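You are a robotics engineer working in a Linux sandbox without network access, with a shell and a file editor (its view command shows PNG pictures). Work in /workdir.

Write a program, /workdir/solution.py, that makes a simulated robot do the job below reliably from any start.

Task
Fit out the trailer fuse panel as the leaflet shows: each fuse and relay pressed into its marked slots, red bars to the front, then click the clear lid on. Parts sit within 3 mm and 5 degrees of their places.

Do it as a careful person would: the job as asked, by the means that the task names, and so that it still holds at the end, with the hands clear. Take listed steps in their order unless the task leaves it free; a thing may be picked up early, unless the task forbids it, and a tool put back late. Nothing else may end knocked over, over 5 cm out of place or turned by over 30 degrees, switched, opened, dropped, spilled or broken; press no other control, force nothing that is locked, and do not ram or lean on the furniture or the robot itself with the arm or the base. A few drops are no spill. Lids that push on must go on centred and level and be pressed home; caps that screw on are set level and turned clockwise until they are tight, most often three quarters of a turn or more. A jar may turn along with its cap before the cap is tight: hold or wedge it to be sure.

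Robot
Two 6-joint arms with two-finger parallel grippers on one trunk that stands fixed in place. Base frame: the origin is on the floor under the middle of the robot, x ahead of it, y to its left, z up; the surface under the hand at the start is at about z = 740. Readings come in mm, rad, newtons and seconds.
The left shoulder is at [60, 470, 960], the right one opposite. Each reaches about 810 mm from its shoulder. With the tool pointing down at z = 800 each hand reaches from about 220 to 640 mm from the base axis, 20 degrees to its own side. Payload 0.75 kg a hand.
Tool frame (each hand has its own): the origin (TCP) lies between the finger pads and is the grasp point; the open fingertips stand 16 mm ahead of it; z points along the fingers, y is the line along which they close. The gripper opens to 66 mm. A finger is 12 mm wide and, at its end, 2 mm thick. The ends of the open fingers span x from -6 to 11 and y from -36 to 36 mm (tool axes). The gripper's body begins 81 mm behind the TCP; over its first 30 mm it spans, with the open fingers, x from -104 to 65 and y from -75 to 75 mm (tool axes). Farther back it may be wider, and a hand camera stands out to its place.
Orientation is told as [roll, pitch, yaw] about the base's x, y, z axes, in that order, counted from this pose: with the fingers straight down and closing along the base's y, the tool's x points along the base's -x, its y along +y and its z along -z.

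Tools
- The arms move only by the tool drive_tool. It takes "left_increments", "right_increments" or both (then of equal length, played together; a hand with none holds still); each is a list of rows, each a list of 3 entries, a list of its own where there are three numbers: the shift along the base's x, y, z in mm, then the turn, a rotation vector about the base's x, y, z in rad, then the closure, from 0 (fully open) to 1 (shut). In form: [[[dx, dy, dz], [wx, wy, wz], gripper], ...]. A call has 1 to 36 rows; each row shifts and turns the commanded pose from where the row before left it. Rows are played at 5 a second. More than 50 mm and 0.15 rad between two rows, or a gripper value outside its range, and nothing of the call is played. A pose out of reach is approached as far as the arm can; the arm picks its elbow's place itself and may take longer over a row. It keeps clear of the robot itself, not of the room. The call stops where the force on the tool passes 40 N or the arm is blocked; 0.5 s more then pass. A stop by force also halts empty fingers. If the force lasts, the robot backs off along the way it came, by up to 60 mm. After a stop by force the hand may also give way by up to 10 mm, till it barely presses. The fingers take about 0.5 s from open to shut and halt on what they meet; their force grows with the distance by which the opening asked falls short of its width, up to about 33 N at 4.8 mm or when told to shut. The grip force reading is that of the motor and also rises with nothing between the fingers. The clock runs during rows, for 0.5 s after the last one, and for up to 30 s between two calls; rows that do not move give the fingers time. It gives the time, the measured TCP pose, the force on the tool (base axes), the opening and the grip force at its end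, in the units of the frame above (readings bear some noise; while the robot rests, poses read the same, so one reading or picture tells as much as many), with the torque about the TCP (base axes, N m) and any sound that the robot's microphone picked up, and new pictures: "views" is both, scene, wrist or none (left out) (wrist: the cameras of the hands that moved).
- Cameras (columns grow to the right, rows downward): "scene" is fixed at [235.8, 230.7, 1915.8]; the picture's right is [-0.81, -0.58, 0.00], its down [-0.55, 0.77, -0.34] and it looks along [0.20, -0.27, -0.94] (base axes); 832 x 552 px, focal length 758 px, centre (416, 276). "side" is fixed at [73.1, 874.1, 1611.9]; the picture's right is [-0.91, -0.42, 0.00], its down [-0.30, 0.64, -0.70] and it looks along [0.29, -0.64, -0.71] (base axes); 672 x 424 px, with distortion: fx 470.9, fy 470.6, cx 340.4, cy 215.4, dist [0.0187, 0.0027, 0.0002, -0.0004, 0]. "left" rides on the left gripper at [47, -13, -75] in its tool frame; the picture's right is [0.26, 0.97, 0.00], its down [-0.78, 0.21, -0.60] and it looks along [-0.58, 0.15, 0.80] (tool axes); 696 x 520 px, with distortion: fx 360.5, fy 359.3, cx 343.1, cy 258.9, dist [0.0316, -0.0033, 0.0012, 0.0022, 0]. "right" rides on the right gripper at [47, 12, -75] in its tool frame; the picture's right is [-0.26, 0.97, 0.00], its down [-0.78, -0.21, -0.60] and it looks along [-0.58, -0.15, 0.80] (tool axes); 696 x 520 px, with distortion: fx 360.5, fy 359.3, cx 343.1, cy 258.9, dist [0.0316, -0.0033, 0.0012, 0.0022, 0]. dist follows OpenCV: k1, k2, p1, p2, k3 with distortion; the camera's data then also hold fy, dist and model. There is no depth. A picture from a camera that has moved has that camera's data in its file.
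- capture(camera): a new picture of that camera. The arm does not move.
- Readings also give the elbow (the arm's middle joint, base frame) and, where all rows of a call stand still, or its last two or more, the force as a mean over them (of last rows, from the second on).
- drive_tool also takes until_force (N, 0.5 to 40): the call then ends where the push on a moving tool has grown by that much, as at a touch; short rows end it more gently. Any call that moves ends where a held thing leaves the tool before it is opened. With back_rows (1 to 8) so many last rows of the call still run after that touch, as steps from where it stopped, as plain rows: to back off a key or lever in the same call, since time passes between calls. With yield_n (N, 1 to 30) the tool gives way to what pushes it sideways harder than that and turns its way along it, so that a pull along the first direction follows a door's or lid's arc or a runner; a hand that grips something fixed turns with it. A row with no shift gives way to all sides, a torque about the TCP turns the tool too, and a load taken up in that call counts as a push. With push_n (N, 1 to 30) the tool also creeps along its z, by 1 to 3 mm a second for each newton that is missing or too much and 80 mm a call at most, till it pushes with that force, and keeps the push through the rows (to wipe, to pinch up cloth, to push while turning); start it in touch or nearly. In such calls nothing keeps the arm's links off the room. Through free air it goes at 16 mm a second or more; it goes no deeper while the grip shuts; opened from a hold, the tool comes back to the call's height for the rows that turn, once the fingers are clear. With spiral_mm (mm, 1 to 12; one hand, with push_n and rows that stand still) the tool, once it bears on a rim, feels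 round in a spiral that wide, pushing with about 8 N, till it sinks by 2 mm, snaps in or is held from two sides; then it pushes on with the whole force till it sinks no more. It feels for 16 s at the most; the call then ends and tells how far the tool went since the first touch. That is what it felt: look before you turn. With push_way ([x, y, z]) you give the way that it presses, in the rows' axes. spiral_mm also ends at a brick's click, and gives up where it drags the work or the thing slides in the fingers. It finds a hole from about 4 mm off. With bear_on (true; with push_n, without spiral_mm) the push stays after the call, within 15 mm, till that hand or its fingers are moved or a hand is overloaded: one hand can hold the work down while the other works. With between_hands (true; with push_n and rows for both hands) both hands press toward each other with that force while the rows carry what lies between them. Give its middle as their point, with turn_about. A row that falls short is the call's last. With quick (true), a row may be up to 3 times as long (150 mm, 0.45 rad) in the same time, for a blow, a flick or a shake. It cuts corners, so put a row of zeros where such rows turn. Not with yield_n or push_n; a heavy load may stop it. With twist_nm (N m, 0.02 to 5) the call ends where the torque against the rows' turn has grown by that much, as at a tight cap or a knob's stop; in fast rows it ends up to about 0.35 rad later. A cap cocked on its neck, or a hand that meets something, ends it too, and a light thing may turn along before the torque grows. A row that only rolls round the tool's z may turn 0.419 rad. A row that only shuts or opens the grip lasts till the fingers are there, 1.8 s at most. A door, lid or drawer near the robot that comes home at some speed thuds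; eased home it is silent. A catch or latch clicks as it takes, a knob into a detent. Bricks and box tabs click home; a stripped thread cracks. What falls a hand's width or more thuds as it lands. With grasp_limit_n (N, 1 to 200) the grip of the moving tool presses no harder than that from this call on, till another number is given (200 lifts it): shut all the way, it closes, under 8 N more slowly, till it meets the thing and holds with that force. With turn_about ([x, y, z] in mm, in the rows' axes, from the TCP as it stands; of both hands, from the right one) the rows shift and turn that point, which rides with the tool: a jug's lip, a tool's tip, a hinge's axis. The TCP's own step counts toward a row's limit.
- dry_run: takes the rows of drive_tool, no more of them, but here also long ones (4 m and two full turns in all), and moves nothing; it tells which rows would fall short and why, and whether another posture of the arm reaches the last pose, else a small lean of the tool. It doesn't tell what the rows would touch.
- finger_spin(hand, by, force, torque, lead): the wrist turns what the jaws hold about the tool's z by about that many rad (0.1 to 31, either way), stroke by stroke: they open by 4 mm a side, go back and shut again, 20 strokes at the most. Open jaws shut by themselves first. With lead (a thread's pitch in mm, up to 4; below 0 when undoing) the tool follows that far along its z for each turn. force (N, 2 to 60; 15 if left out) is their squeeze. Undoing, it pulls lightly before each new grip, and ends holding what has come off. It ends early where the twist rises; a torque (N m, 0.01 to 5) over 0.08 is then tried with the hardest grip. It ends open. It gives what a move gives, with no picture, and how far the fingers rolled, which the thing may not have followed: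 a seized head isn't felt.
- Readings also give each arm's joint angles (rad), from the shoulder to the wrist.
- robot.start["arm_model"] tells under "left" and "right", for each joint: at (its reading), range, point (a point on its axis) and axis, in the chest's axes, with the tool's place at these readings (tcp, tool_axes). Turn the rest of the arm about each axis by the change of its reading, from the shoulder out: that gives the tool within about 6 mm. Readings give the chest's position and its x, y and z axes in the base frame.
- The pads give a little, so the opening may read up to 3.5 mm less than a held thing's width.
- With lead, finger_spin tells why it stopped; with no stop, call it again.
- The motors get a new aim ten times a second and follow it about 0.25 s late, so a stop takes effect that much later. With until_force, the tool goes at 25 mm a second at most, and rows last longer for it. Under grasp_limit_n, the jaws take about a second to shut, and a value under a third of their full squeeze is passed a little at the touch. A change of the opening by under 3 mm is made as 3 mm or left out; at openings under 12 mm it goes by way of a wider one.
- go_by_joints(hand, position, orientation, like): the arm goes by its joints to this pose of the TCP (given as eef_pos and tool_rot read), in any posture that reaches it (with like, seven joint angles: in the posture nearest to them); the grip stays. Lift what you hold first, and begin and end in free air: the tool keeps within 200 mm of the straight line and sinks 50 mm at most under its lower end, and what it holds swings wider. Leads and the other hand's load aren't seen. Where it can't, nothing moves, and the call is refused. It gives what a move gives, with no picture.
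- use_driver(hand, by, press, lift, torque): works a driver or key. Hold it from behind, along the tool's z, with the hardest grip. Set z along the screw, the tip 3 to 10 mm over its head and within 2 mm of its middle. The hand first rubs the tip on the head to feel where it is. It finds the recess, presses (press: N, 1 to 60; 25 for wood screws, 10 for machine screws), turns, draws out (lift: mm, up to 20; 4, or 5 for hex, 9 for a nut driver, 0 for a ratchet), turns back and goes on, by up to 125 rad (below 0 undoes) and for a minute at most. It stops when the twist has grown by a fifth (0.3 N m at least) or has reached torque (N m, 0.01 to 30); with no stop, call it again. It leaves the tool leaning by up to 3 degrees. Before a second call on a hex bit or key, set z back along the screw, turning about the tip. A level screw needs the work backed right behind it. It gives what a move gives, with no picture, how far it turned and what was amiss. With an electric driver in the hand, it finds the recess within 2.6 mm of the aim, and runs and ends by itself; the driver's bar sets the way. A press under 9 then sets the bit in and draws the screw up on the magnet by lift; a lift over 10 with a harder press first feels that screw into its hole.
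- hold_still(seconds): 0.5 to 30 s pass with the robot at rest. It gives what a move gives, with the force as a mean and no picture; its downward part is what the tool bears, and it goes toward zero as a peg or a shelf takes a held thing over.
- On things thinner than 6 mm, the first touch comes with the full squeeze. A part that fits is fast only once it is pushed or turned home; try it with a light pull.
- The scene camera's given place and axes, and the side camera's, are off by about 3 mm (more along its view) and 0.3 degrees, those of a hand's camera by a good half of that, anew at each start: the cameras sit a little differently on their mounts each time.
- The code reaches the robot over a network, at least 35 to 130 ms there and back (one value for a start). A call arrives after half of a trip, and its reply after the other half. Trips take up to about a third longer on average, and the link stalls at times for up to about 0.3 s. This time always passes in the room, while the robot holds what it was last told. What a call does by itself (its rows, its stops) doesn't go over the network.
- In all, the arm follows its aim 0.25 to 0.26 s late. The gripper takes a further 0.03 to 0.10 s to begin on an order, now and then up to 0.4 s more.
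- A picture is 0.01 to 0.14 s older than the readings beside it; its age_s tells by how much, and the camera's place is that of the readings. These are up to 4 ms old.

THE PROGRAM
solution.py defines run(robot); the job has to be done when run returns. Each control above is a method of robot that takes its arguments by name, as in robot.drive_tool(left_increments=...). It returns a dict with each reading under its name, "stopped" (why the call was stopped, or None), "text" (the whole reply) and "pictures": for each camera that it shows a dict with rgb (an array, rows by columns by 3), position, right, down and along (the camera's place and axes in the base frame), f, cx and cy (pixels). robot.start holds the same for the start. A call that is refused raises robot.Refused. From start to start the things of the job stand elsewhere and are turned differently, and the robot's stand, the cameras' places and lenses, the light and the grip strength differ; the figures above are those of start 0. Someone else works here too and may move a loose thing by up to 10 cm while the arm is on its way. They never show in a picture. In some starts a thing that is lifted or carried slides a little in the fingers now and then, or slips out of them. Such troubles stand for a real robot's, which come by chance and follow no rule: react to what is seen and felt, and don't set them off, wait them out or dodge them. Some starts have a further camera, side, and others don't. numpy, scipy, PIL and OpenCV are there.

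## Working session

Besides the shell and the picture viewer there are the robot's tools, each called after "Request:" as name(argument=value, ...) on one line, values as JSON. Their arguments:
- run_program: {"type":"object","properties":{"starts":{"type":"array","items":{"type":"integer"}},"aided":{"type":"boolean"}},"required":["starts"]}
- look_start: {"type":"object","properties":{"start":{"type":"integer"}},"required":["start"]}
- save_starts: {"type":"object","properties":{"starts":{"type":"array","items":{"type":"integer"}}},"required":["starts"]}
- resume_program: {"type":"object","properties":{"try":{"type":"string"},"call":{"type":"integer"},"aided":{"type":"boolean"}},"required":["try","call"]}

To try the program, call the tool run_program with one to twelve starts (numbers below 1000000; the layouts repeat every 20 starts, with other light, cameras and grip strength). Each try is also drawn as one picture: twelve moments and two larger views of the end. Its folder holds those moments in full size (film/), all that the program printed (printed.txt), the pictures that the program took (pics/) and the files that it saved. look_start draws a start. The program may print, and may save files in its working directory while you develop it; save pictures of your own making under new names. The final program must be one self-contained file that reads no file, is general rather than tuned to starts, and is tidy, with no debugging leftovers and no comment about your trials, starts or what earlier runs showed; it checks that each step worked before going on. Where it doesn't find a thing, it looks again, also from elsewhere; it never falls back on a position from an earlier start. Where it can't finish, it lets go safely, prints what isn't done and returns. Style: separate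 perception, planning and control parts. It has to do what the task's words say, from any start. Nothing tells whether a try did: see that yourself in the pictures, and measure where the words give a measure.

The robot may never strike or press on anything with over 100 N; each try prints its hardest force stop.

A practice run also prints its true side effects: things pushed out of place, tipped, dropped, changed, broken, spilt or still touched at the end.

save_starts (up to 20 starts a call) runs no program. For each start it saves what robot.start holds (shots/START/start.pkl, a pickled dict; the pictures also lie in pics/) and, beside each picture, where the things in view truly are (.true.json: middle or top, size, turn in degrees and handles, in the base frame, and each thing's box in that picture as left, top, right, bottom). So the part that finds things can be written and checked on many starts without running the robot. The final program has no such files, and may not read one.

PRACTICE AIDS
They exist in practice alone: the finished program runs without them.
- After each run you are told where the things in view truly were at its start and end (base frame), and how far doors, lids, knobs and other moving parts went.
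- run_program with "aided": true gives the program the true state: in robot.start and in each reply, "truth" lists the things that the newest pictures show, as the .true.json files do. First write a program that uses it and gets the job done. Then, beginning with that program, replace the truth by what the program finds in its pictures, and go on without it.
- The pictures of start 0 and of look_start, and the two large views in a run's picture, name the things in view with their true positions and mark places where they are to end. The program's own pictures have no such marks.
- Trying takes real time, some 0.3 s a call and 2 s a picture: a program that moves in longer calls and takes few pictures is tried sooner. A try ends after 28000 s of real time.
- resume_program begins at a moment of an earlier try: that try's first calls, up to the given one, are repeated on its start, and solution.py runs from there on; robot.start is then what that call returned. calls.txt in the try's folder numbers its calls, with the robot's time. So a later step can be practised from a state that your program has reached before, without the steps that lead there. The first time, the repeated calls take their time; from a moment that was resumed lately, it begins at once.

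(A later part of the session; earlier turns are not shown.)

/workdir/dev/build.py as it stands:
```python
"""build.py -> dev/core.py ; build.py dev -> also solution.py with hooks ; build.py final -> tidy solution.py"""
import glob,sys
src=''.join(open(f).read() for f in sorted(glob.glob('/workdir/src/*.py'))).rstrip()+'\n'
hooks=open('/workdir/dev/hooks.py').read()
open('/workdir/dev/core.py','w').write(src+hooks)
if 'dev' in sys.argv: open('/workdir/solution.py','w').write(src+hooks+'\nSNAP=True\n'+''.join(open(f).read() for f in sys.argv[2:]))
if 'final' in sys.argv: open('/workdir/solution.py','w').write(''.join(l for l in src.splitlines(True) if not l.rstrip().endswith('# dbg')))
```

```bash
cd /workdir && wc -l src/*.py dev/hooks.py dev/build.py && cat src/a_geometry.py src/b1_things.py
```

```text
  162 src/a_geometry.py
  124 src/b1_things.py
   79 src/b2_robot.py
  216 src/c_vision.py
   67 src/d_calibration.py
  202 src/f_scene.py
  197 src/g_planning.py
   89 src/h_arm.py
  218 src/i_job.py
   46 dev/hooks.py
    7 dev/build.py
 1407 total
"""Fits the relays, the fuses and the lid to the trailer fuse panel.

Lengths are in mm and angles in rad. A pose is a 4 x 4 matrix, in the base frame unless its name says otherwise.
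"""
import itertools
from dataclasses import dataclass
from functools import cache, cached_property

import cv2
import numpy as np
from scipy.optimize import linear_sum_assignment
from scipy.spatial import ConvexHull
from scipy.spatial.transform import Rotation

# ======================================================================================================================
# Geometry
# ======================================================================================================================
X, Y, Z = np.eye(3)
DEG = np.pi / 180


def frame(rotation=None, position=(0, 0, 0)):
    pose = np.eye(4)
    if rotation is not None:
        pose[:3, :3] = rotation
    pose[:3, 3] = position
    return pose


def shift(x=0.0, y=0.0, z=0.0):
    return frame(position=(x, y, z))


def turn(axis, angle):
    return frame(Rotation.from_rotvec(np.multiply(axis, angle)).as_matrix())


def invert(pose):
    return frame(pose[:3, :3].T, -pose[:3, :3].T @ pose[:3, 3])


def place(pose, points):
    return np.asarray(points, float) @ pose[:3, :3].T + pose[:3, 3]


def from_vector(vector):
    return frame(Rotation.from_rotvec(vector[3:]).as_matrix(), vector[:3])


def to_vector(pose):
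    return np.r_[pose[:3, 3], Rotation.from_matrix(pose[:3, :3]).as_rotvec()]


def difference(goal, start):
    """Shift and turn, in base axes, that lead from start to goal."""
    return np.r_[goal[:3, 3] - start[:3, 3], Rotation.from_matrix(goal[:3, :3] @ start[:3, :3].T).as_rotvec()]


def advance(pose, step):
    return frame(Rotation.from_rotvec(step[3:]).as_matrix() @ pose[:3, :3], pose[:3, 3] + step[:3])


def raised(pose, height):
    return shift(z=height) @ pose


def yaw_of(pose):
    return np.arctan2(pose[1, 0], pose[0, 0])


def tilt_of(pose):
    return np.arccos(np.clip(pose[2, 2], -1, 1))


def length(vector):
    return float(np.linalg.norm(vector))


def unit(vectors):
    return vectors / np.maximum(np.linalg.norm(vectors, axis=-1, keepdims=True), 1e-9)


def box_corners(width, depth, bottom, top, bevel=0.0, at=(0, 0)):
    half = np.array([width, depth, top - bottom]) / 2
    signs = np.array(list(itertools.product((-1, 1), repeat=3)))
    insets = bevel * (1 - np.eye(3)) if bevel else np.zeros((1, 3))
    return np.vstack([signs * (half - inset) for inset in insets]) + [at[0], at[1], (bottom + top) / 2]


class Solid:
    """A convex body. Marks are coloured rectangles (x, y, width, depth, colour) on its top."""

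    def __init__(self, corners, colour=(0, 0, 0), marks=(), outlined=True, clear=False):
        self.corners = np.asarray(corners, float)
        self.colour = np.array(colour, float)
        self.outlined, self.clear = outlined, clear
        top = self.corners[:, 2].max()
        loop = np.array([(-1, -1), (1, -1), (1, 1), (-1, 1)]) / 2
        self.marks = [(np.c_[loop * (w, d) + (x, y), np.full(4, top)], np.array(c, float)) for x, y, w, d, c in marks]
        planes = ConvexHull(self.corners).equations
        self.planes = planes[np.unique(planes.round(3) + 0.0, axis=0, return_index=True)[1]]
        self.on_plane = np.abs(self.corners @ self.planes[:, :3].T + self.planes[:, 3]).T < 1e-3

    def edges(self):
        """Ends, and normals of the two faces, of each edge."""
        for i, j in itertools.combinations(range(len(self.planes)), 2):
            ends = self.corners[self.on_plane[i] & self.on_plane[j]]
            if len(ends) == 2:
                yield ends[0], ends[1], self.planes[i, :3], self.planes[j, :3]

    @cached_property
    def outline(self):
        """Points along the edges."""
        return np.vstack([np.linspace(start, end, 2 + int(length(end - start) / 6)) for start, end, *_ in self.edges()])

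    def distance(self, points):
        """Distance of points from the body, negative inside; an underestimate off its edges."""
        return (points @ self.planes[:, :3].T + self.planes[:, 3]).max(axis=-1)

    def hides(self, points, eye):
        """Whether the body lies between each point and the eye."""
        height = points @ self.planes[:, :3].T + self.planes[:, 3] + 0.05
        slope = (eye - points) @ self.planes[:, :3].T
        crossing = -height / np.where(np.abs(slope) < 1e-9, 1e-9, slope)
        enter = np.where(slope < 0, crossing, 0).max(axis=1)
        leave = np.where(slope >= 0, crossing, 1).min(axis=1)
        return (np.maximum(enter, 0) < leave) & (not self.clear)


class Shape:
    """Solids in one frame, with points along their edges for matching to pictures."""

    def __init__(self, solids, spacing=2.0):
        self.solids = solids
        rows = []

        def sample(start, end, faces, contrast, always=False):
            span = length(end - start) - 1.6
            count = int(round(span / spacing + 0.3))
            along = unit(end - start)
            for k in range(count):
                rows.append((start + along * (0.8 + (k + 0.5) * span / count), along, faces, contrast, always))

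        for solid in solids:
            if solid.outlined:
                for start, end, *faces in solid.edges():
                    sample(start, end, faces, np.zeros(3), solid.clear and min(face[2] for face in faces) < -0.99)
            for index, (loop, colour) in enumerate(solid.marks):
                around = [c for other, c in solid.marks[:index] if (other[0] <= loop[0]).all() and (other[2] >= loop[2]).all()]
                for k in range(4):
                    sample(loop[k - 1], loop[k], (Z, Z), unit(colour - (around[-1] if around else solid.colour)))
        self.points, self.along, self.faces, self.contrast, self.always = (np.array(column) for column in zip(*rows))

    def visible(self, eye):
        """The points that show well: on an outline, round a top face, or round the foot of a clear body."""
        facing = np.einsum("nij,nj->ni", self.faces, unit(eye - self.points)) > 0
        seen = (facing[:, 0] != facing[:, 1]) | (facing & (self.faces[..., 2] > 0.99)).any(axis=1) | self.always
        for solid in self.solids:
            seen &= ~solid.hides(self.points, eye)
        return seen


# ======================================================================================================================
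# The things of the job
# ======================================================================================================================
# Their frames have x to the right, y to the back and z up. The origin is the middle of the face that a thing sits on;
# the panel's is the middle of its top.
TABLE_HEIGHT, PANEL_HEIGHT, BLOCK_HEIGHT = 740.0, 30.0, 20.0
TABLE, WOOD, STEEL, BRASS, SMOKE = (180, 158, 136), (138, 103, 76), (150, 152, 160), (190, 155, 80), (120, 113, 103)
BLACK, DARK, WHITE, BAR_RED = (15, 15, 15), (58, 57, 58), (215, 210, 200), (205, 55, 55)

# In the leaflet's order: each part's place along its row, and its colour.
RELAYS = {"TAIL": (52, (220, 215, 212)), "STOP": (0, (58, 85, 170)), "TURN": (-52, (135, 135, 143))}
FUSES = {"50": (57, (200, 55, 55)), "40": (19, (220, 115, 50)), "30": (-19, (64, 155, 88)), "20": (-57, (215, 180, 50))}
RELAY_ROW, FUSE_ROW = 24.0, -21.0
RELAY_BLADES = ((-8.8, 0, False), (8.8, 0, False), (0, -7.2, False), (0, 8.85, True))
FUSE_BLADES = (-6.6, 6.6)


@dataclass(eq=False)
class Kind:
    """How a sort of part is held and put in."""
    widths: dict  # between the pads, for each yaw of the hand in the part's frame
    hold: float  # height of the place to hold it by
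    blades: float  # how far they reach below the origin
    travel: float  # from the first touch of the slots to home
    hovers: tuple  # heights above that touch at which to take aim
    ways_round: tuple  # yaws in which it fits
    pockets: tuple = ()  # places along its wooden block


RELAY = Kind({0: 27.3, 90: 27.3, 180: 27.3, 270: 27.3}, 15.0, 11.0, 11.0, (14, 8), (0,), (-64, 0, 64))
FUSE = Kind({0: 8.9, 90: 29.2, 180: 8.9, 270: 29.2}, 13.0, 12.7, 12.7, (14, 8), (0, 180), (-69, -23, 23, 69))
LID = Kind({0: 11.5, 180: 11.5}, 54.0, 0.0, 10.0, (40, 33, 8), (0, 180))


@dataclass(eq=False)
class Thing:
    name: str
    shape: Shape
    hull: list  # plain boxes round it, to keep clear of
    carrier: object = None  # the block, panel or arm that bears it; None for the table
    offset: np.ndarray = None  # its pose in its carrier's frame; None while it is not found

    @property
    def pose(self):
        return self.offset if self.carrier is None else self.carrier.pose @ self.offset

    def rest_on(self, carrier, pose):
        self.carrier, self.offset = carrier, pose if carrier is None else invert(carrier.pose) @ pose


@dataclass(eq=False)
class Part(Thing):
    kind: Kind = None
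    seat: np.ndarray = None  # in the panel's frame
    fast: bool = False


def box(width, depth, bottom, top, colour=BLACK, marks=(), bevel=0.0, at=(0, 0), **options):
    return Solid(box_corners(width, depth, bottom, top, bevel, at), colour, marks, **options)


def blade(x, y, across, width, reach):
    """A flat blade with a tapered end; across tells whether its width runs along x."""
    half_outline = ((width / 2, 0), (width / 2, 1.5 - reach), (width / 2 - 1.2, -reach))
    return Solid([(x + (side * w if across else t), y + (t if across else side * w), z)
                  for w, z in half_outline for side in (-1, 1) for t in (-0.4, 0.4)], BRASS)


def make_relay(name, x, colour):
    blades = [blade(*where, 6.3, RELAY.blades) for where in RELAY_BLADES]
    body = [box(28, 28, 0, 2.8, (40, 38, 38), bevel=0.5),
            box(27.3, 27.3, 3, 25.9, colour, [(0, -9.5, 22.1, 5.05, BAR_RED)], bevel=0.8)]
    hull = [box(28, 28, 0, 26), box(19, 20, -RELAY.blades, 0)]
    return Part(f"the {name} relay", Shape(blades + body, 1.5), hull, kind=RELAY, seat=shift(x, RELAY_ROW))


def make_fuse(name, x, colour):
    blades = [blade(dx, 0, True, 8, FUSE.blades) for dx in FUSE_BLADES]
    body = [box(28.1, 7.8, 0, 20, colour, bevel=0.8), box(29.2, 8.9, 18, 21.6, colour, bevel=0.4)]
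    hull = [box(29.2, 8.9, 0, 21.6), box(21.2, 1, -FUSE.blades, 0)]
    return Part(f"the {name} A fuse", Shape(blades + body, 1.0), hull, kind=FUSE, seat=shift(x, FUSE_ROW))


def make_lid():
    shape = Shape([box(162.3, 90, 0, 0.01, SMOKE, clear=True), box(168.4, 96.2, 0, 40.7, SMOKE, clear=True),
                   box(59.7, 11.5, 40.7, 59.2, DARK, bevel=1.05)], 3.0)
    return Part("the lid", shape, [box(168, 96, 0, 41), box(60, 12, 41, 60)], kind=LID, seat=shift(z=-LID.travel))


def make_parts():
    """In the order in which they go on."""
    return ([make_relay(name, *data) for name, data in RELAYS.items()]
            + [make_fuse(name, *data) for name, data in FUSES.items()] + [make_lid()])


def panel_shape():
    marks, slots = [], []
    for x, colour in RELAYS.values():
        marks.append((x, 1.7, 30, 11, colour))
        slots += [(x + dx, RELAY_ROW + dy, *((9.4, 3.9) if across else (3.9, 9.4))) for dx, dy, across in RELAY_BLADES]
    for x, colour in FUSES.values():
        marks.append((x, -35.35, 24, 12, colour))
        slots += [(x + dx, FUSE_ROW, 11.1, 3.9) for dx in FUSE_BLADES]
    for x, y, width, depth in slots:
        marks += [(x, y, width, depth, WHITE), (x, y, width - 2, depth - 2, BLACK)]
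    return Shape([box(200, 130, -30, -27, STEEL, at=(0, 8), outlined=False), box(170, 98, -27, -10, DARK, outlined=False),
                  box(159, 87, -10, 0, DARK, marks, outlined=False)], 2.5)


def ground(width, depth, colour):
    """A patch of what a thing stands on, to match it against."""
    return Shape([box(width, depth, -0.1, 0, colour)], 50)


PANEL = panel_shape()
PANEL_HULL = [box(200, 130, -30, -22, at=(0, 8)), box(170, 118, -27, -8, at=(0, 10)), box(159, 87, -10, 0)]
BLOCK = Shape([box(60, 190, 0, BLOCK_HEIGHT, WOOD)], 6)
SHEET_PRINT = ((-50, 133, 294, 22, 120), (-135, 54, 100, 50, 55), (3, 34, 100, 55, 115), (140, 41, 100, 55, 115),
               (-135, -96, 95, 55, 130), (0, -79, 100, 62, 80), (137, -84, 122, 74, 95))
SHEET = Shape([box(420, 297, -1, 0, (205, 205, 205), [(*where, (grey,) * 3) for *where, grey in SHEET_PRINT])], 20)
SHEET_POSE = turn(X, 57 * DEG) @ shift(y=148.5)  # from the middle of its lower edge
LEAFLET_HULL = [Solid([(x, y, z) for x in (-215, 215) for y, z in ((-4, 0), (168, 270), (200, 270), (200, 0))])]
```

```bash
cd /workdir && cat src/b2_robot.py src/c_vision.py
```

```text
# ======================================================================================================================
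# The robot
# ======================================================================================================================
ELBOW_OFFSET, UPPER_ARM, FOREARM, HAND_LENGTH = 59.55, 300.0, 300.0, 199.75
SIDES = ("left", "right")
SHOULDERS = {"left": np.array([60.0, 470.0, 960.0]), "right": np.array([60.0, -470.0, 960.0])}
POINTING_DOWN = frame(np.diag([-1.0, 1.0, -1.0]))


def about_z(angle):
    c, s = np.cos(angle), np.sin(angle)
    return np.array([[c, -s, 0], [s, c, 0], [0, 0, 1.0]])


def about_y(angle):
    c, s = np.cos(angle), np.sin(angle)
    return np.array([[c, 0, s], [0, 1, 0], [-s, 0, c]])


def forward(shoulder, joints):
    """Tool pose and Jacobian for the joints waist, shoulder, elbow, roll, pitch and spin."""
    turret = about_z(joints[0])
    upper = turret @ about_y(joints[1])
    fore = upper @ about_y(joints[2])
    rolled = fore @ about_z(joints[3])
    tool = rolled @ about_y(joints[4]) @ about_z(joints[5])
    elbow = shoulder + upper @ (ELBOW_OFFSET, 0, UPPER_ARM)
    wrist = elbow + FOREARM * fore[:, 2]
    tip = wrist + HAND_LENGTH * tool[:, 2]
    axes = np.array([Z, turret[:, 1], turret[:, 1], fore[:, 2], rolled[:, 1], tool[:, 2]])
    pivots = np.array([shoulder, shoulder, elbow, wrist, wrist, wrist])
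    return frame(tool, tip), np.c_[np.cross(axes, tip - pivots), axes].T


def inverse(shoulder, pose):
    """Joints for a tool pose; a pose out of reach gives the stretched arm."""
    wrist = pose[:3, 3] - HAND_LENGTH * pose[:3, 2] - shoulder
    upper, kink = np.hypot(ELBOW_OFFSET, UPPER_ARM), np.arctan2(ELBOW_OFFSET, UPPER_ARM)
    bend = np.arccos(np.clip((wrist @ wrist - upper ** 2 - FOREARM ** 2) / (2 * upper * FOREARM), -1, 1))
    waist = np.arctan2(wrist[1], wrist[0])
    lift = (np.arctan2(np.hypot(*wrist[:2]), wrist[2]) - kink
            - np.arctan2(FOREARM * np.sin(bend), upper + FOREARM * np.cos(bend)))
    hand = (about_z(waist) @ about_y(lift + bend + kink)).T @ pose[:3, :3]
    return np.array([waist, lift, bend + kink, np.arctan2(hand[1, 2], hand[0, 2]),
                     np.arccos(np.clip(hand[2, 2], -1, 1)), np.arctan2(hand[2, 1], -hand[2, 0])])


def hand_pose(position, yaw, lean=0.0):
    """The tool pointing down, turned by yaw, and leaning back toward its camera by lean."""
    return shift(*position) @ turn(Z, yaw) @ turn(Y, -lean) @ POINTING_DOWN


def read_pose(reply, side):
    rotation = Rotation.from_euler("xyz", reply[side + "_tool_rot"]).as_matrix()
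    return frame(rotation, reply[side + "_eef_pos"]) @ POINTING_DOWN


def read_joints(reply, side):
    """The joint readings, refined by the finer reading of the tool's position."""
    joints = np.array(reply[side + "_joint angles"])[[0, 1, 3, 4, 5, 6]] * ([-1, 1, 1, -1, 1, -1] if side == "left" else 1)
    pose, jacobian = forward(SHOULDERS[side], joints)
    weighted = jacobian.T / np.square([0.12] * 3 + [0.002] * 3)
    error = difference(read_pose(reply, side), pose)
    return joints + np.linalg.solve(weighted @ jacobian + np.eye(6) / 0.0006 ** 2, weighted @ error)


FINGER = Solid([(x, y, z) for xs, ys, z in (((-2.7, 9.3), (0, 2.5), 16), ((-26, 27), (0, 27), -46), ((-22, 22), (0, 27), -72))
                for x in xs for y in ys])
# The camera on its stalk, the rail that the fingers run on, the bracket opposite the camera, and the wrist.
HAND_BODIES = {side: [Solid([(x, sign * y, z) for x, z in ((22, -80), (54, -71), (65, -82), (54, -94), (22, -94)) for y in (0, 24)]),
                      box(46, 152, -96, -72), box(96, 58, -140, -94, at=(-66, 0)), box(70, 76, -230, -96)]
               for side, sign in (("left", -1), ("right", 1))}


def finger_poses(opening):
    """Where the two fingers are in the tool's frame; one is the other's mirror image."""
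    return [frame(np.diag([1, sign, 1]), (0, sign * opening / 2, 0)) for sign in (1, -1)]


# ======================================================================================================================
# Perception: matching shapes to pictures
# ======================================================================================================================
class View:
    """A picture, its camera's pose, and the pixels that the hand does not cover."""

    def __init__(self, picture, pose=None):
        self.rgb = np.asarray(picture["rgb"]).astype(np.float32)
        self.focal = np.array([picture["f"], picture.get("fy", picture["f"])], float)
        self.centre = np.array([picture["cx"], picture["cy"]], float)
        self.lens = np.array(picture.get("dist", np.zeros(5)), float)
        if pose is None:
            axes = np.array([picture["right"], picture["down"], picture["along"]], float).T
            pose = frame(Rotation.from_matrix(axes).as_matrix(), picture["position"])
        self.pose = pose
        self.size = np.array(self.rgb.shape[1::-1])
        self.free = np.ones(self.rgb.shape[:2], np.uint8)
        self.riders = []
        smooth = cv2.GaussianBlur(self.rgb, (0, 0), 0.6)
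        self.slopes = [cv2.Scharr(smooth, cv2.CV_32F, 1 - k, k, scale=1 / 32) for k in (0, 1)]
        self.grain = 2 + 4 * np.median(np.abs(self.slopes[0][::4, ::4]))

    def project(self, points):
        local = place(invert(self.pose), points)
        x, y = (local[..., k] / np.maximum(local[..., 2], 1.0) for k in (0, 1))
        k1, k2, p1, p2 = self.lens[:4]
        r2 = np.minimum(x * x + y * y, 4.0)
        gain = 1 + r2 * (k1 + r2 * k2)
        return np.stack([x * gain + 2 * p1 * x * y + p2 * (r2 + 2 * x * x),
                         y * gain + 2 * p2 * x * y + p1 * (r2 + 2 * y * y)], axis=-1) * self.focal + self.centre

    def on_level(self, pixel, height):
        """Where a pixel's ray meets a level plane."""
        matrix = np.array([[self.focal[0], 0, self.centre[0]], [0, self.focal[1], self.centre[1]], [0, 0, 1]])
        ray = self.pose[:3, :3] @ np.r_[cv2.undistortPoints(np.array([[pixel]], float), matrix, self.lens)[0, 0], 1]
        return self.pose[:3, 3] + ray * (height - self.pose[2, 3]) / min(ray[2], -0.05)

    def scale_at(self, point):
        """Pixels per mm."""
        return self.focal[0] / max(place(invert(self.pose), point)[2], 30.0)

    def cover(self, solid, pose):
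        """Takes note of a body that rides with the camera and hides what is behind it."""
        self.riders.append((solid, invert(self.pose) @ pose))
        outline = cv2.convexHull(self.project(place(pose, solid.corners)).clip(-9000, 9000).astype(np.int32))
        cv2.fillConvexPoly(self.free, outline, 0)

    def shows(self, points, others=()):
        """Whether points are in the picture and hidden neither by the hand nor by the other (shape, pose) pairs."""
        pixels = self.project(points)
        shown = ((pixels > 3) & (pixels < self.size - 4)).all(axis=-1) & (place(invert(self.pose), points)[:, 2] > 20)
        bodies = [(solid, self.pose @ offset) for solid, offset in self.riders]
        for solid, pose in bodies + [(solid, pose) for shape, pose in others for solid in shape.solids]:
            back = invert(pose)
            shown[shown] = ~solid.hides(place(back, points[shown]), place(back, self.pose[:3, 3]))
        return shown


def sample(image, pixels):
    grid = pixels.reshape(len(pixels), -1, 2).astype(np.float32)
    return cv2.remap(image, grid, None, cv2.INTER_LINEAR, borderMode=cv2.BORDER_REPLICATE).reshape(*pixels.shape[:-1], -1)


def sketch(view, things, origin, size, zoom):
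    """Paints (shape, pose) pairs, the first undermost, as the camera would see them. Gives RGB and coverage."""
    canvas = np.zeros((2 * size[1], 2 * size[0], 4), np.uint8)

    def paint(points, colour):
        pixels = ((view.project(points) - origin + 0.5) * 2 * zoom - 0.5).clip(-9000, 9000)
        cv2.fillConvexPoly(canvas, cv2.convexHull((pixels * 16).astype(np.int32)), (*map(float, colour), 255), shift=4)

    for shape, pose in things:
        eye = place(invert(pose), view.pose[:3, 3])
        for solid in shape.solids:
            for plane, member in zip(solid.planes, solid.on_plane):
                if plane[:3] @ eye + plane[3] > 0:
                    paint(place(pose, solid.corners[member]), solid.colour * (0.72 + 0.28 * max(pose[2, :3] @ plane[:3], 0)))
            for loop, colour in solid.marks:
                if eye[2] > loop[0, 2]:
                    paint(place(pose, loop), colour)
    small = cv2.resize(canvas.astype(np.float32), tuple(size), interpolation=cv2.INTER_AREA)
    return small[..., :3], (small[..., 3] > 254).astype(np.float32)


def colour_features(rgb):
    red, green, blue = np.moveaxis(np.sqrt(rgb + 8) * 16, -1, 0)
    return np.dstack([red - green, (red + green) / 2 - blue, (red + green + blue) / 8]).astype(np.float32)


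def correlate(image, free, template, mask):
    """Normalised correlation over the pixels that both masks allow, lessened where these are few."""
    def slide(a, b):
        return cv2.matchTemplate(a, b, cv2.TM_CCORR)

    image = (image - image.mean(axis=(0, 1))) * free[..., None]
    template = (template - template[mask > 0].mean(axis=0)) * mask[..., None]
    count = np.maximum(slide(free, mask), 1)
    image_sum = np.dstack([slide(np.ascontiguousarray(image[..., k]), mask) for k in range(3)])
    template_sum = np.dstack([slide(free, np.ascontiguousarray(template[..., k])) for k in range(3)])
    product = slide(image, template) - (image_sum * template_sum).sum(axis=2) / count
    image_spread = slide((image ** 2).sum(axis=2), mask) - (image_sum ** 2).sum(axis=2) / count
    template_spread = slide(free, (template ** 2).sum(axis=2)) - (template_sum ** 2).sum(axis=2) / count
    floor = 20 * mask.sum()
    score = product / np.sqrt(np.maximum(image_spread, floor) * np.maximum(template_spread, floor))
    return score * np.minimum(count / (0.3 * mask.sum()), 1)


def search(view, things, poses, radius, detail):
    """Slides each pose over its level, up to radius, and gives the best (score, pose).

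    things are (shape, offset from the pose); detail is the number of pixels per mm to match with.
    """
    start = poses[0][:3, 3]
    scale = view.scale_at(start)
    zoom = 1 / max(1, round(scale / detail))
    corners = np.vstack([place(offset, solid.corners) for shape, offset in things for solid in shape.solids])
    reach = int(np.ceil(radius * scale * zoom)) + 1
    cell = round(1 / zoom)
    crop = view.size // cell
    image, free = (cv2.resize(a[:crop[1] * cell, :crop[0] * cell], tuple(crop), interpolation=cv2.INTER_AREA)
                   for a in (view.rgb, view.free.astype(np.float32)))
    pad = ((2 * reach,) * 2,) * 2
    image = np.pad(colour_features(image), (*pad, (0, 0)), mode="edge")
    free = np.pad((free > 0.99).astype(np.float32), pad)
    best = (0.0, poses[0])
    for pose in poses:
        pixels = view.project(place(pose, corners)) * zoom
        low = np.floor(pixels.min(axis=0)).clip(-reach, crop + reach).astype(int)
        high = np.ceil(pixels.max(axis=0)).clip(-reach, crop + reach).astype(int)
        if (high - low).min() < 5:
            continue
        template, mask = sketch(view, [(shape, pose @ offset) for shape, offset in things], low * cell, high - low, zoom)
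        if mask.sum() < 20:
            continue
        window = np.s_[low[1] + reach:high[1] + 3 * reach, low[0] + reach:high[0] + 3 * reach]
        scores = correlate(image[window], free[window], colour_features(template), mask)
        _, score, _, peak = cv2.minMaxLoc(scores)
        if score > best[0]:
            pivot = view.on_level((low + high) / 2 * cell, pose[2, 3])
            moved = view.on_level(((low + high) / 2 + peak - reach) * cell, pose[2, 3])
            best = (score, shift(*(moved - pivot)) @ pose)
    return best


@dataclass
class Match:
    pose: np.ndarray
    information: np.ndarray  # what the picture alone tells of the pose, as an inverse covariance
    share: float  # of the edge points in view that lie on an edge of the picture
    count: int


def edge_evidence(view, shape, pose, reach, others):
    """Per edge point in view: how it moves across its edge with the pose, and offsets and strengths of edges near it."""
    points = place(pose, shape.points)
    seen = shape.visible(place(invert(pose), view.pose[:3, 3]))
    seen[seen] = view.shows(points[seen], others)
    if seen.sum() < 6:
        return None
    local, contrast = shape.points[seen], shape.contrast[seen]
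    pixels = view.project(points[seen])
    along = unit(view.project(place(pose, local + 0.3 * shape.along[seen])) - pixels)
    across = along[:, ::-1] * (1, -1)
    steps = np.array([0.05] * 3 + [0.001] * 3)
    motion = np.stack([((view.project(place(pose @ from_vector(step), local)) - pixels) * across).sum(axis=1)
                       for step in np.diag(steps)], axis=1) / steps

    offsets = np.arange(-reach - 0.5, reach + 0.51, 0.5)
    grid = (pixels[:, None, None] + offsets[None, :, None, None] * across[:, None, None]
            + np.array([-1.5, 0, 1.5])[None, None, :, None] * along[:, None, None])
    slope_x, slope_y = (sample(slope, grid).mean(axis=2) for slope in view.slopes)
    step = slope_x * across[:, None, :1] + slope_y * across[:, None, 1:]
    magnitude = np.linalg.norm(step, axis=2) + 1e-6
    straightness = magnitude ** 2 / ((slope_x ** 2 + slope_y ** 2).sum(axis=2) + 1e-6)
    expected = np.einsum("nsc,nc->ns", step, contrast).clip(0)
    strength = np.where(contrast.any(axis=1)[:, None], expected, magnitude)
    before, middle, after = strength[:, :-2], strength[:, 1:-1], strength[:, 2:]
    purity = (straightness * (strength / magnitude) ** 2)[:, 1:-1]
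    weight = ((middle >= before) & (middle > after)) * purity * middle ** 2 / (middle ** 2 + view.grain ** 2)
    position = offsets[1:-1] + 0.25 * (before - after) / np.minimum(before - 2 * middle + after, -1e-6)
    strongest = np.argsort(-weight, axis=1)[:, :2 + int(reach // 3)]
    weight = np.take_along_axis(weight, strongest, axis=1)
    return motion, np.take_along_axis(position, strongest, axis=1).clip(-99, 99), weight, pixels


def align(view, shape, guess, spread, reach=8, others=(), start=None):
    """Fits a pose to the picture's edges; spread is the guess's covariance, in the shape's own axes."""
    prior = np.linalg.inv(spread if np.ndim(spread) == 2 else np.diag(np.square(spread)))
    pose = guess if start is None else start
    random = np.random.default_rng(0)
    for reach, starts in ((reach, 80), (min(reach, 4), 30), (2, 1)):
        evidence = edge_evidence(view, shape, pose, reach, others)
        if evidence is None:
            return Match(guess, np.zeros((6, 6)), 0.0, 0)
        motion, position, weight, _ = evidence
        departure = to_vector(invert(guess) @ pose)
        scatter = np.linalg.inv(prior + motion.T @ motion / len(motion) / (0.35 * reach) ** 2)
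        steps = random.standard_normal((starts, 6)) @ np.linalg.cholesky(scatter).T
        steps[0] = 0
        trust = 4 / np.sqrt(len(motion))
        for width in np.geomspace(max(0.3 * reach, 0.7), 0.6, 10):
            gaps = position - (steps @ motion.T)[..., None]
            fits = weight * np.exp(-0.5 * (gaps / width) ** 2)
            gap = np.take_along_axis(gaps, fits.argmax(axis=2)[..., None], axis=2)[..., 0]
            fit = fits.max(axis=2)
            pull = fit * trust / width ** 2
            information = (pull[:, None, :] * motion.T) @ motion + prior
            gradient = (pull * gap) @ motion - (departure + steps) @ prior
            steps = steps + np.linalg.solve(information, gradient[..., None])[..., 0]
        total = departure + steps
        best = np.argmax(fit.sum(axis=1) * trust - 0.5 * ((total @ prior) * total).sum(axis=1))
        pose = pose @ from_vector(steps[best])
    good = (np.abs(gap[best]) < 0.9) & (fit[best] > 0.12)
    return Match(pose, information[best] - prior, float(good.mean()), int(good.sum()))
```

```bash
cd /workdir && cat src/d_calibration.py src/f_scene.py
```

```text
# ======================================================================================================================
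# Perception: where the hands and the panel truly are
# ======================================================================================================================
class Calibration:
    """A Kalman filter for the panel's place and, per hand, the errors of its joint readings and of its camera's mount."""

    PANEL_ERRORS = [5, 5, 1.5, 0.03]
    HAND_ERRORS = [0.015, 0.007, 0.007, 0.05, 0.02, 0.035] + [1.2, 1.2, 2.0, 0.004, 0.004, 0.004]
    UNEXPLAINED = np.diag(np.square([0.2, 0.2, 0.2, 0.0015, 0.0015, 0.0015]))
    BLOCKS = {"left": slice(4, 16), "right": slice(16, 28)}

    def __init__(self, start):
        self.first_panel = None
        self.given_mounts = {side: invert(read_pose(start, side)) @ View(start["pictures"][side]).pose for side in SIDES}
        self.state = np.zeros(28)
        self.covariance = np.diag(np.square(self.PANEL_ERRORS + 2 * self.HAND_ERRORS))

    @property
    def pose(self):
        """The panel's."""
        return shift(*self.state[:3]) @ self.first_panel @ turn(Z, self.state[3])

    def mount(self, side):
        return self.given_mounts[side] @ from_vector(self.state[self.BLOCKS[side]][6:])

    def tool(self, side, joints):
        return forward(SHOULDERS[side], joints + self.state[self.BLOCKS[side]][:6])[0]

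    def joints_for(self, side, pose):
        """The joint readings at which the tool truly has this pose."""
        return inverse(SHOULDERS[side], pose) - self.state[self.BLOCKS[side]][:6]

    def panel_from_camera(self, side, joints):
        """The panel's pose in a camera's frame, and how that changes with the state."""
        state, poses = self.state, []
        for step in np.vstack([np.zeros(28), 1e-5 * np.eye(28)]):
            self.state = state + step
            poses.append(invert(self.tool(side, joints) @ self.mount(side)) @ self.pose)
        self.state = state
        return poses[0], np.array([to_vector(invert(poses[0]) @ pose) for pose in poses[1:]]).T / 1e-5

    def observe(self, side, joints, view, others=()):
        """Matches the panel in a hand's view, and learns from it if the match is good."""
        panel = self.pose
        _, slope = self.panel_from_camera(side, joints)
        spread = slope @ self.covariance @ slope.T + self.UNEXPLAINED
        doubt = np.sqrt(np.diag(spread)[:2].sum())
        start = panel
        if doubt > 2.5:
            yaws = np.arange(-6, 7, 3) * DEG
            _, start = search(view, [(PANEL, np.eye(4))], [panel @ turn(Z, yaw) for yaw in yaws], 8 + 2.5 * doubt, 0.7)
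        reach = int(np.clip(4 + 3 * doubt * view.scale_at(panel[:3, 3]), 5, 14))
        match = align(view, PANEL, panel, spread, reach, others, start)
        if match.count < 25 or match.share < 0.6:
            return None
        seen, before = invert(view.pose) @ match.pose, self.state
        for _ in range(3):
            expected, slope = self.panel_from_camera(side, joints)
            spread = slope @ self.covariance @ slope.T + self.UNEXPLAINED
            gain = self.covariance @ slope.T @ np.linalg.inv(spread)
            self.state = before + gain @ (to_vector(invert(expected) @ seen) + slope @ (self.state - before))
        remaining = np.linalg.inv(np.linalg.inv(spread) + match.information)
        self.covariance = self.covariance - gain @ (spread - remaining) @ gain.T
        view.pose = self.pose @ invert(seen)
        return match


# ======================================================================================================================
# Perception: what stands where
# ======================================================================================================================
class Trouble(Exception):
    """A step did not work."""


def yawed(pose, degrees):
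    return [pose @ turn(Z, angle * DEG) for angle in degrees]


def hunt(view, things, poses, radius, count=1):
    """Searches widely, then closely. Gives the best few (score, pose) that lie apart, the best first."""
    reach = np.arange(-(radius // 170), radius // 170 + 1) * 170
    rough = [search(view, things, [shift(dx, dy) @ pose for pose in poses], min(radius, 125), 0.22)
             for dx in reach for dy in reach if np.hypot(dx, dy) < radius + 60]
    found = []
    for _, pose in sorted(rough, key=lambda entry: -entry[0])[:2 + 3 * count]:
        for near, turns in ((20, range(-9, 10, 3)), (5, (-2, -1, 0, 1, 2))):
            score, pose = search(view, things, yawed(pose, turns), near, 0.5)
        found.append((score, pose))
    apart = []
    for score, pose in sorted(found, key=lambda entry: -entry[0]):
        if all(length((pose - other)[:2, 3]) > 55 for _, other in apart):
            apart.append((score, pose))
    return apart[:count]


def on_table(shape, width, depth):
    return [(ground(width, depth, TABLE), np.eye(4)), (shape, np.eye(4))]


def find_panel(view):
    facing_robot = shift(450, 0, TABLE_HEIGHT + PANEL_HEIGHT) @ turn(Z, -90 * DEG)
    things = [(ground(230, 160, TABLE), shift(0, 8, -PANEL_HEIGHT)), (PANEL, np.eye(4))]
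    score, pose = hunt(view, things, yawed(facing_robot, range(-45, 46, 15)), 340)[0]
    if score < 0.5:
        raise Trouble("the panel is not in view")
    return pose


def find_leaflet(view, panel):
    """Its pose; if it isn't seen, it is taken to stand close behind the panel."""
    behind = panel @ shift(0, 130, -PANEL_HEIGHT)
    things = [(ground(490, 100, TABLE), shift(y=20)), (SHEET, SHEET_POSE)]
    score, pose = hunt(view, things, yawed(behind, range(-30, 31, 6)), 160)[0]
    return pose if score > 0.35 else behind


def find_lid(view, lid, panel):
    """Its pose on the table, or None."""
    things = on_table(lid.shape, 184, 112)
    top = [(ground(150, 80, SMOKE), shift(z=40.7)), (Shape(lid.shape.solids[2:]), np.eye(4))]

    def merit(score, pose):
        return score + search(view, top, [pose], 5, 0.5)[0] + align(view, lid.shape, pose, [3, 3, 1, 0.002, 0.002, 0.02], 3).share

    if lid.offset is not None:
        score, pose = search(view, things, yawed(lid.pose, (-2, 0, 2)), 8, 0.5)
        if merit(score, pose) > 1.55:
            return pose
    choices = hunt(view, things, yawed(panel @ shift(z=-PANEL_HEIGHT), range(-90, 90, 15)), 340, 6)
    best, pose = max(((merit(*choice), choice[1]) for choice in choices), key=lambda choice: choice[0])
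    return pose if best > 1.5 else None


def colour_at(view, pose, points):
    return np.log(np.median(sample(view.rgb, view.project(place(pose, points))[None])[0], axis=0) + 10)


def sort_out(view, block, parts):
    """Tells which of the parts stands in which pocket of a block. Gives how badly that fits, and their poses in its frame."""
    kind, top = parts[0].kind, parts[0].hull[0].corners.max(axis=0)
    wood = colour_at(view, block, [(x, y, BLOCK_HEIGHT) for x in (-23, 23) for y in range(-80, 81, 10)])
    face = np.array([(x, y, 1) for x in np.linspace(-0.8, 0.8, 9) for y in (-0.4, 0, 0.4)]) * top
    costs, poses = np.zeros((len(parts), len(parts))), {}
    for (i, part), (j, y) in itertools.product(enumerate(parts), enumerate(kind.pockets)):
        pocket = block @ shift(0, y, BLOCK_HEIGHT)
        turns = range(0, 360, 90) if kind is RELAY else (0,)
        score, pose = search(view, [(ground(50, 42, WOOD), np.eye(4)), (part.shape, np.eye(4))], yawed(pocket, turns), 3, 1)
        error = colour_at(view, pose, face) - wood - np.log((part.shape.solids[-1].colour + 10) / (np.array(WOOD) + 10))
        costs[i, j] = length(error - 0.5 * error.mean()) + 1 - score
        poses[i, j] = shift(0, y, BLOCK_HEIGHT) @ frame((invert(block) @ pose)[:3, :3])
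    chosen = list(zip(*linear_sum_assignment(costs)))
    return np.mean([costs[pair] for pair in chosen]), [poses[pair] for pair in chosen]


def find_block(view, panel, parts):
    """The pose of the block that holds all these parts, and their poses in its frame."""
    colour = np.mean([part.shape.solids[-1].colour for part in parts], axis=0)
    stand_in = Shape([Solid(parts[0].hull[0].corners, colour)], 50)
    things = on_table(BLOCK, 96, 226) + [(stand_in, shift(0, y, BLOCK_HEIGHT)) for y in parts[0].kind.pockets]
    choices = []
    for score, pose in hunt(view, things, yawed(panel @ shift(z=-PANEL_HEIGHT), range(-90, 90, 12)), 400, 3):
        misfit, pockets = sort_out(view, pose, parts)
        choices.append((score - 0.5 * misfit, pose, pockets))
    merit, pose, pockets = max(choices, key=lambda choice: choice[0])
    if merit < 0:
        raise Trouble(f"the block with {parts[0].name} is not in view")
    return pose, pockets


def follow_block(view, block, parts):
    """The pose of a block that may have been moved, with these parts still in it."""
    things = on_table(BLOCK, 96, 226) + [(part.shape, part.offset) for part in parts]
    score, pose = search(view, things, yawed(block.pose, (-4, -2, 0, 2, 4)), 12, 0.5)
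    other_score, other_pose = hunt(view, things, yawed(block.pose, range(-84, 85, 12)), 125)[0]
    print('   follow', block.name, round(score, 2), round(other_score, 2), to_vector(invert(block.pose) @ other_pose) * D6)  # dbg
    return other_pose if other_score > score + 0.05 else pose


class Scene:
    """What the robot knows of the things on the table."""

    def __init__(self, calibration):
        self.calibration = calibration
        self.parts = make_parts()
        self.lid = self.parts[-1]
        self.panel = Thing("the panel", PANEL, PANEL_HULL, calibration, np.eye(4))
        self.leaflet = Thing("the leaflet", None, LEAFLET_HULL)
        self.overview = None
        self.blocks = {kind: Thing(f"the {name} block", BLOCK, BLOCK.solids) for kind, name in ((RELAY, "relay"), (FUSE, "fuse"))}

    def things(self, without=None):
        everything = [self.panel, self.leaflet, *self.blocks.values(), *self.parts]
        return [thing for thing in everything if thing.offset is not None and thing is not without]

    def screens(self, without=None):
        """The (shape, pose) pairs that may hide something from a hand's camera."""
        return [(thing.shape, thing.pose) for thing in self.things(without) if thing not in (self.leaflet, self.panel)]

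    def survey(self, picture):
        """Brings the loose things' places up to date from the scene camera's picture."""
        view = View(picture)
        if self.calibration.first_panel is None:
            self.calibration.first_panel = find_panel(view)
        panel = self.panel.pose
        view.pose = panel @ invert(self.calibration.first_panel) @ view.pose
        self.overview = view
        self.leaflet.offset = find_leaflet(view, panel)
        for kind, block in self.blocks.items():
            if block.offset is None:
                parts = [part for part in self.parts if part.kind is kind]
                block.offset, pockets = find_block(view, panel, parts)
                for part, pocket in zip(parts, pockets):
                    part.carrier, part.offset = block, pocket
            else:
                block.offset = follow_block(view, block, [part for part in self.parts if part.carrier is block])
        if self.lid.carrier is None:
            self.lid.offset = find_lid(view, self.lid, panel)

    def bare_spots(self, radius):
        """Places near the panel round which the scene camera sees nothing but table."""
        steps = np.arange(-350, 351, 5)
        grid = np.dstack([*np.meshgrid(*(steps + centre for centre in self.panel.pose[:2, 3])), np.full((len(steps),) * 2, TABLE_HEIGHT)])
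        pixels = self.overview.project(grid)
        tones = np.log(sample(cv2.blur(self.overview.rgb, (3, 3)), pixels) + 10)
        beside_panel = tones[np.abs(steps) > 110][:, np.abs(steps) < 60]
        change = tones - np.median(beside_panel, axis=(0, 1))
        brightness = change.mean(axis=2)
        bare = (np.linalg.norm(change - brightness[..., None], axis=2) < 0.09) & (brightness > -0.45)
        bare &= ((pixels > 0) & (pixels < self.overview.size)).all(axis=2)
        room = 5 * cv2.distanceTransform(bare.astype(np.uint8), cv2.DIST_L2, 5)
        self.dbg_room = room  # dbg
        return grid[::2, ::2, :2][room[::2, ::2] > radius]

    def locate(self, view, part, radius):
        """Measures where a resting part is in a hand's view, up to radius from where it was thought to be."""
        guess, screens = part.pose, self.screens(part)
        start = guess
        if radius > 2:
            colour = TABLE if part.carrier is None else DARK if part.carrier is self.panel else WOOD
            size = np.ptp(part.hull[0].corners, axis=0)[:2] + (20, 26)
            turns = [turned + fine for turned in (range(0, 360, 90) if part.kind is RELAY else (0,)) for fine in (-4, 0, 4)]
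            things = [(ground(*size, colour), np.eye(4)), (part.shape, np.eye(4))]
            score, start = search(view, things, yawed(guess, turns), radius, 60 / size.max())
            print('   search', round(score, 2), to_vector(invert(guess) @ start) * D6)  # dbg
            if score < 0.5:
                snap(view, [(part.shape, guess)], 'miss')  # dbg
                raise Trouble(f"{part.name} is not where it was")
        match = align(view, part.shape, start, [radius / 3 + 0.5, radius / 3 + 0.5, 0.6, 0.006, 0.006, 0.04], 6, screens)
        print('   locate', round(match.share, 2), match.count, to_vector(invert(guess) @ match.pose) * D6)  # dbg
        snap(view, [(part.shape, match.pose)], 'locate')  # dbg
        if match.share < 0.45:
            raise Trouble(f"{part.name} is not where it was")
        if part.carrier in self.blocks.values():
            part.carrier.offset = shift(*(match.pose - guess)[:2, 3]) @ part.carrier.pose
        part.rest_on(part.carrier, match.pose)


def measure_hold(view, part, looseness):
    """Measures how a part sits in the hand that holds it; it can slide and turn only in the plane of the pads."""
    axes = np.kron(np.eye(2), part.offset[:3, :3])
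    spread = axes.T @ np.diag(np.square([0.7, 0.25, 0.7, 0.005, 0.012, 0.005])) @ axes * looseness ** 2
    match = align(view, part.shape, part.pose, spread, 8)
    print('   hold', round(match.share, 2), match.count, to_vector(invert(part.pose) @ match.pose) * D6)  # dbg
    snap(view, [(part.shape, match.pose)], 'hold')  # dbg
    if match.share < 0.55:
        raise Trouble(f"{part.name} has moved in the fingers")
    part.rest_on(part.carrier, match.pose)
```

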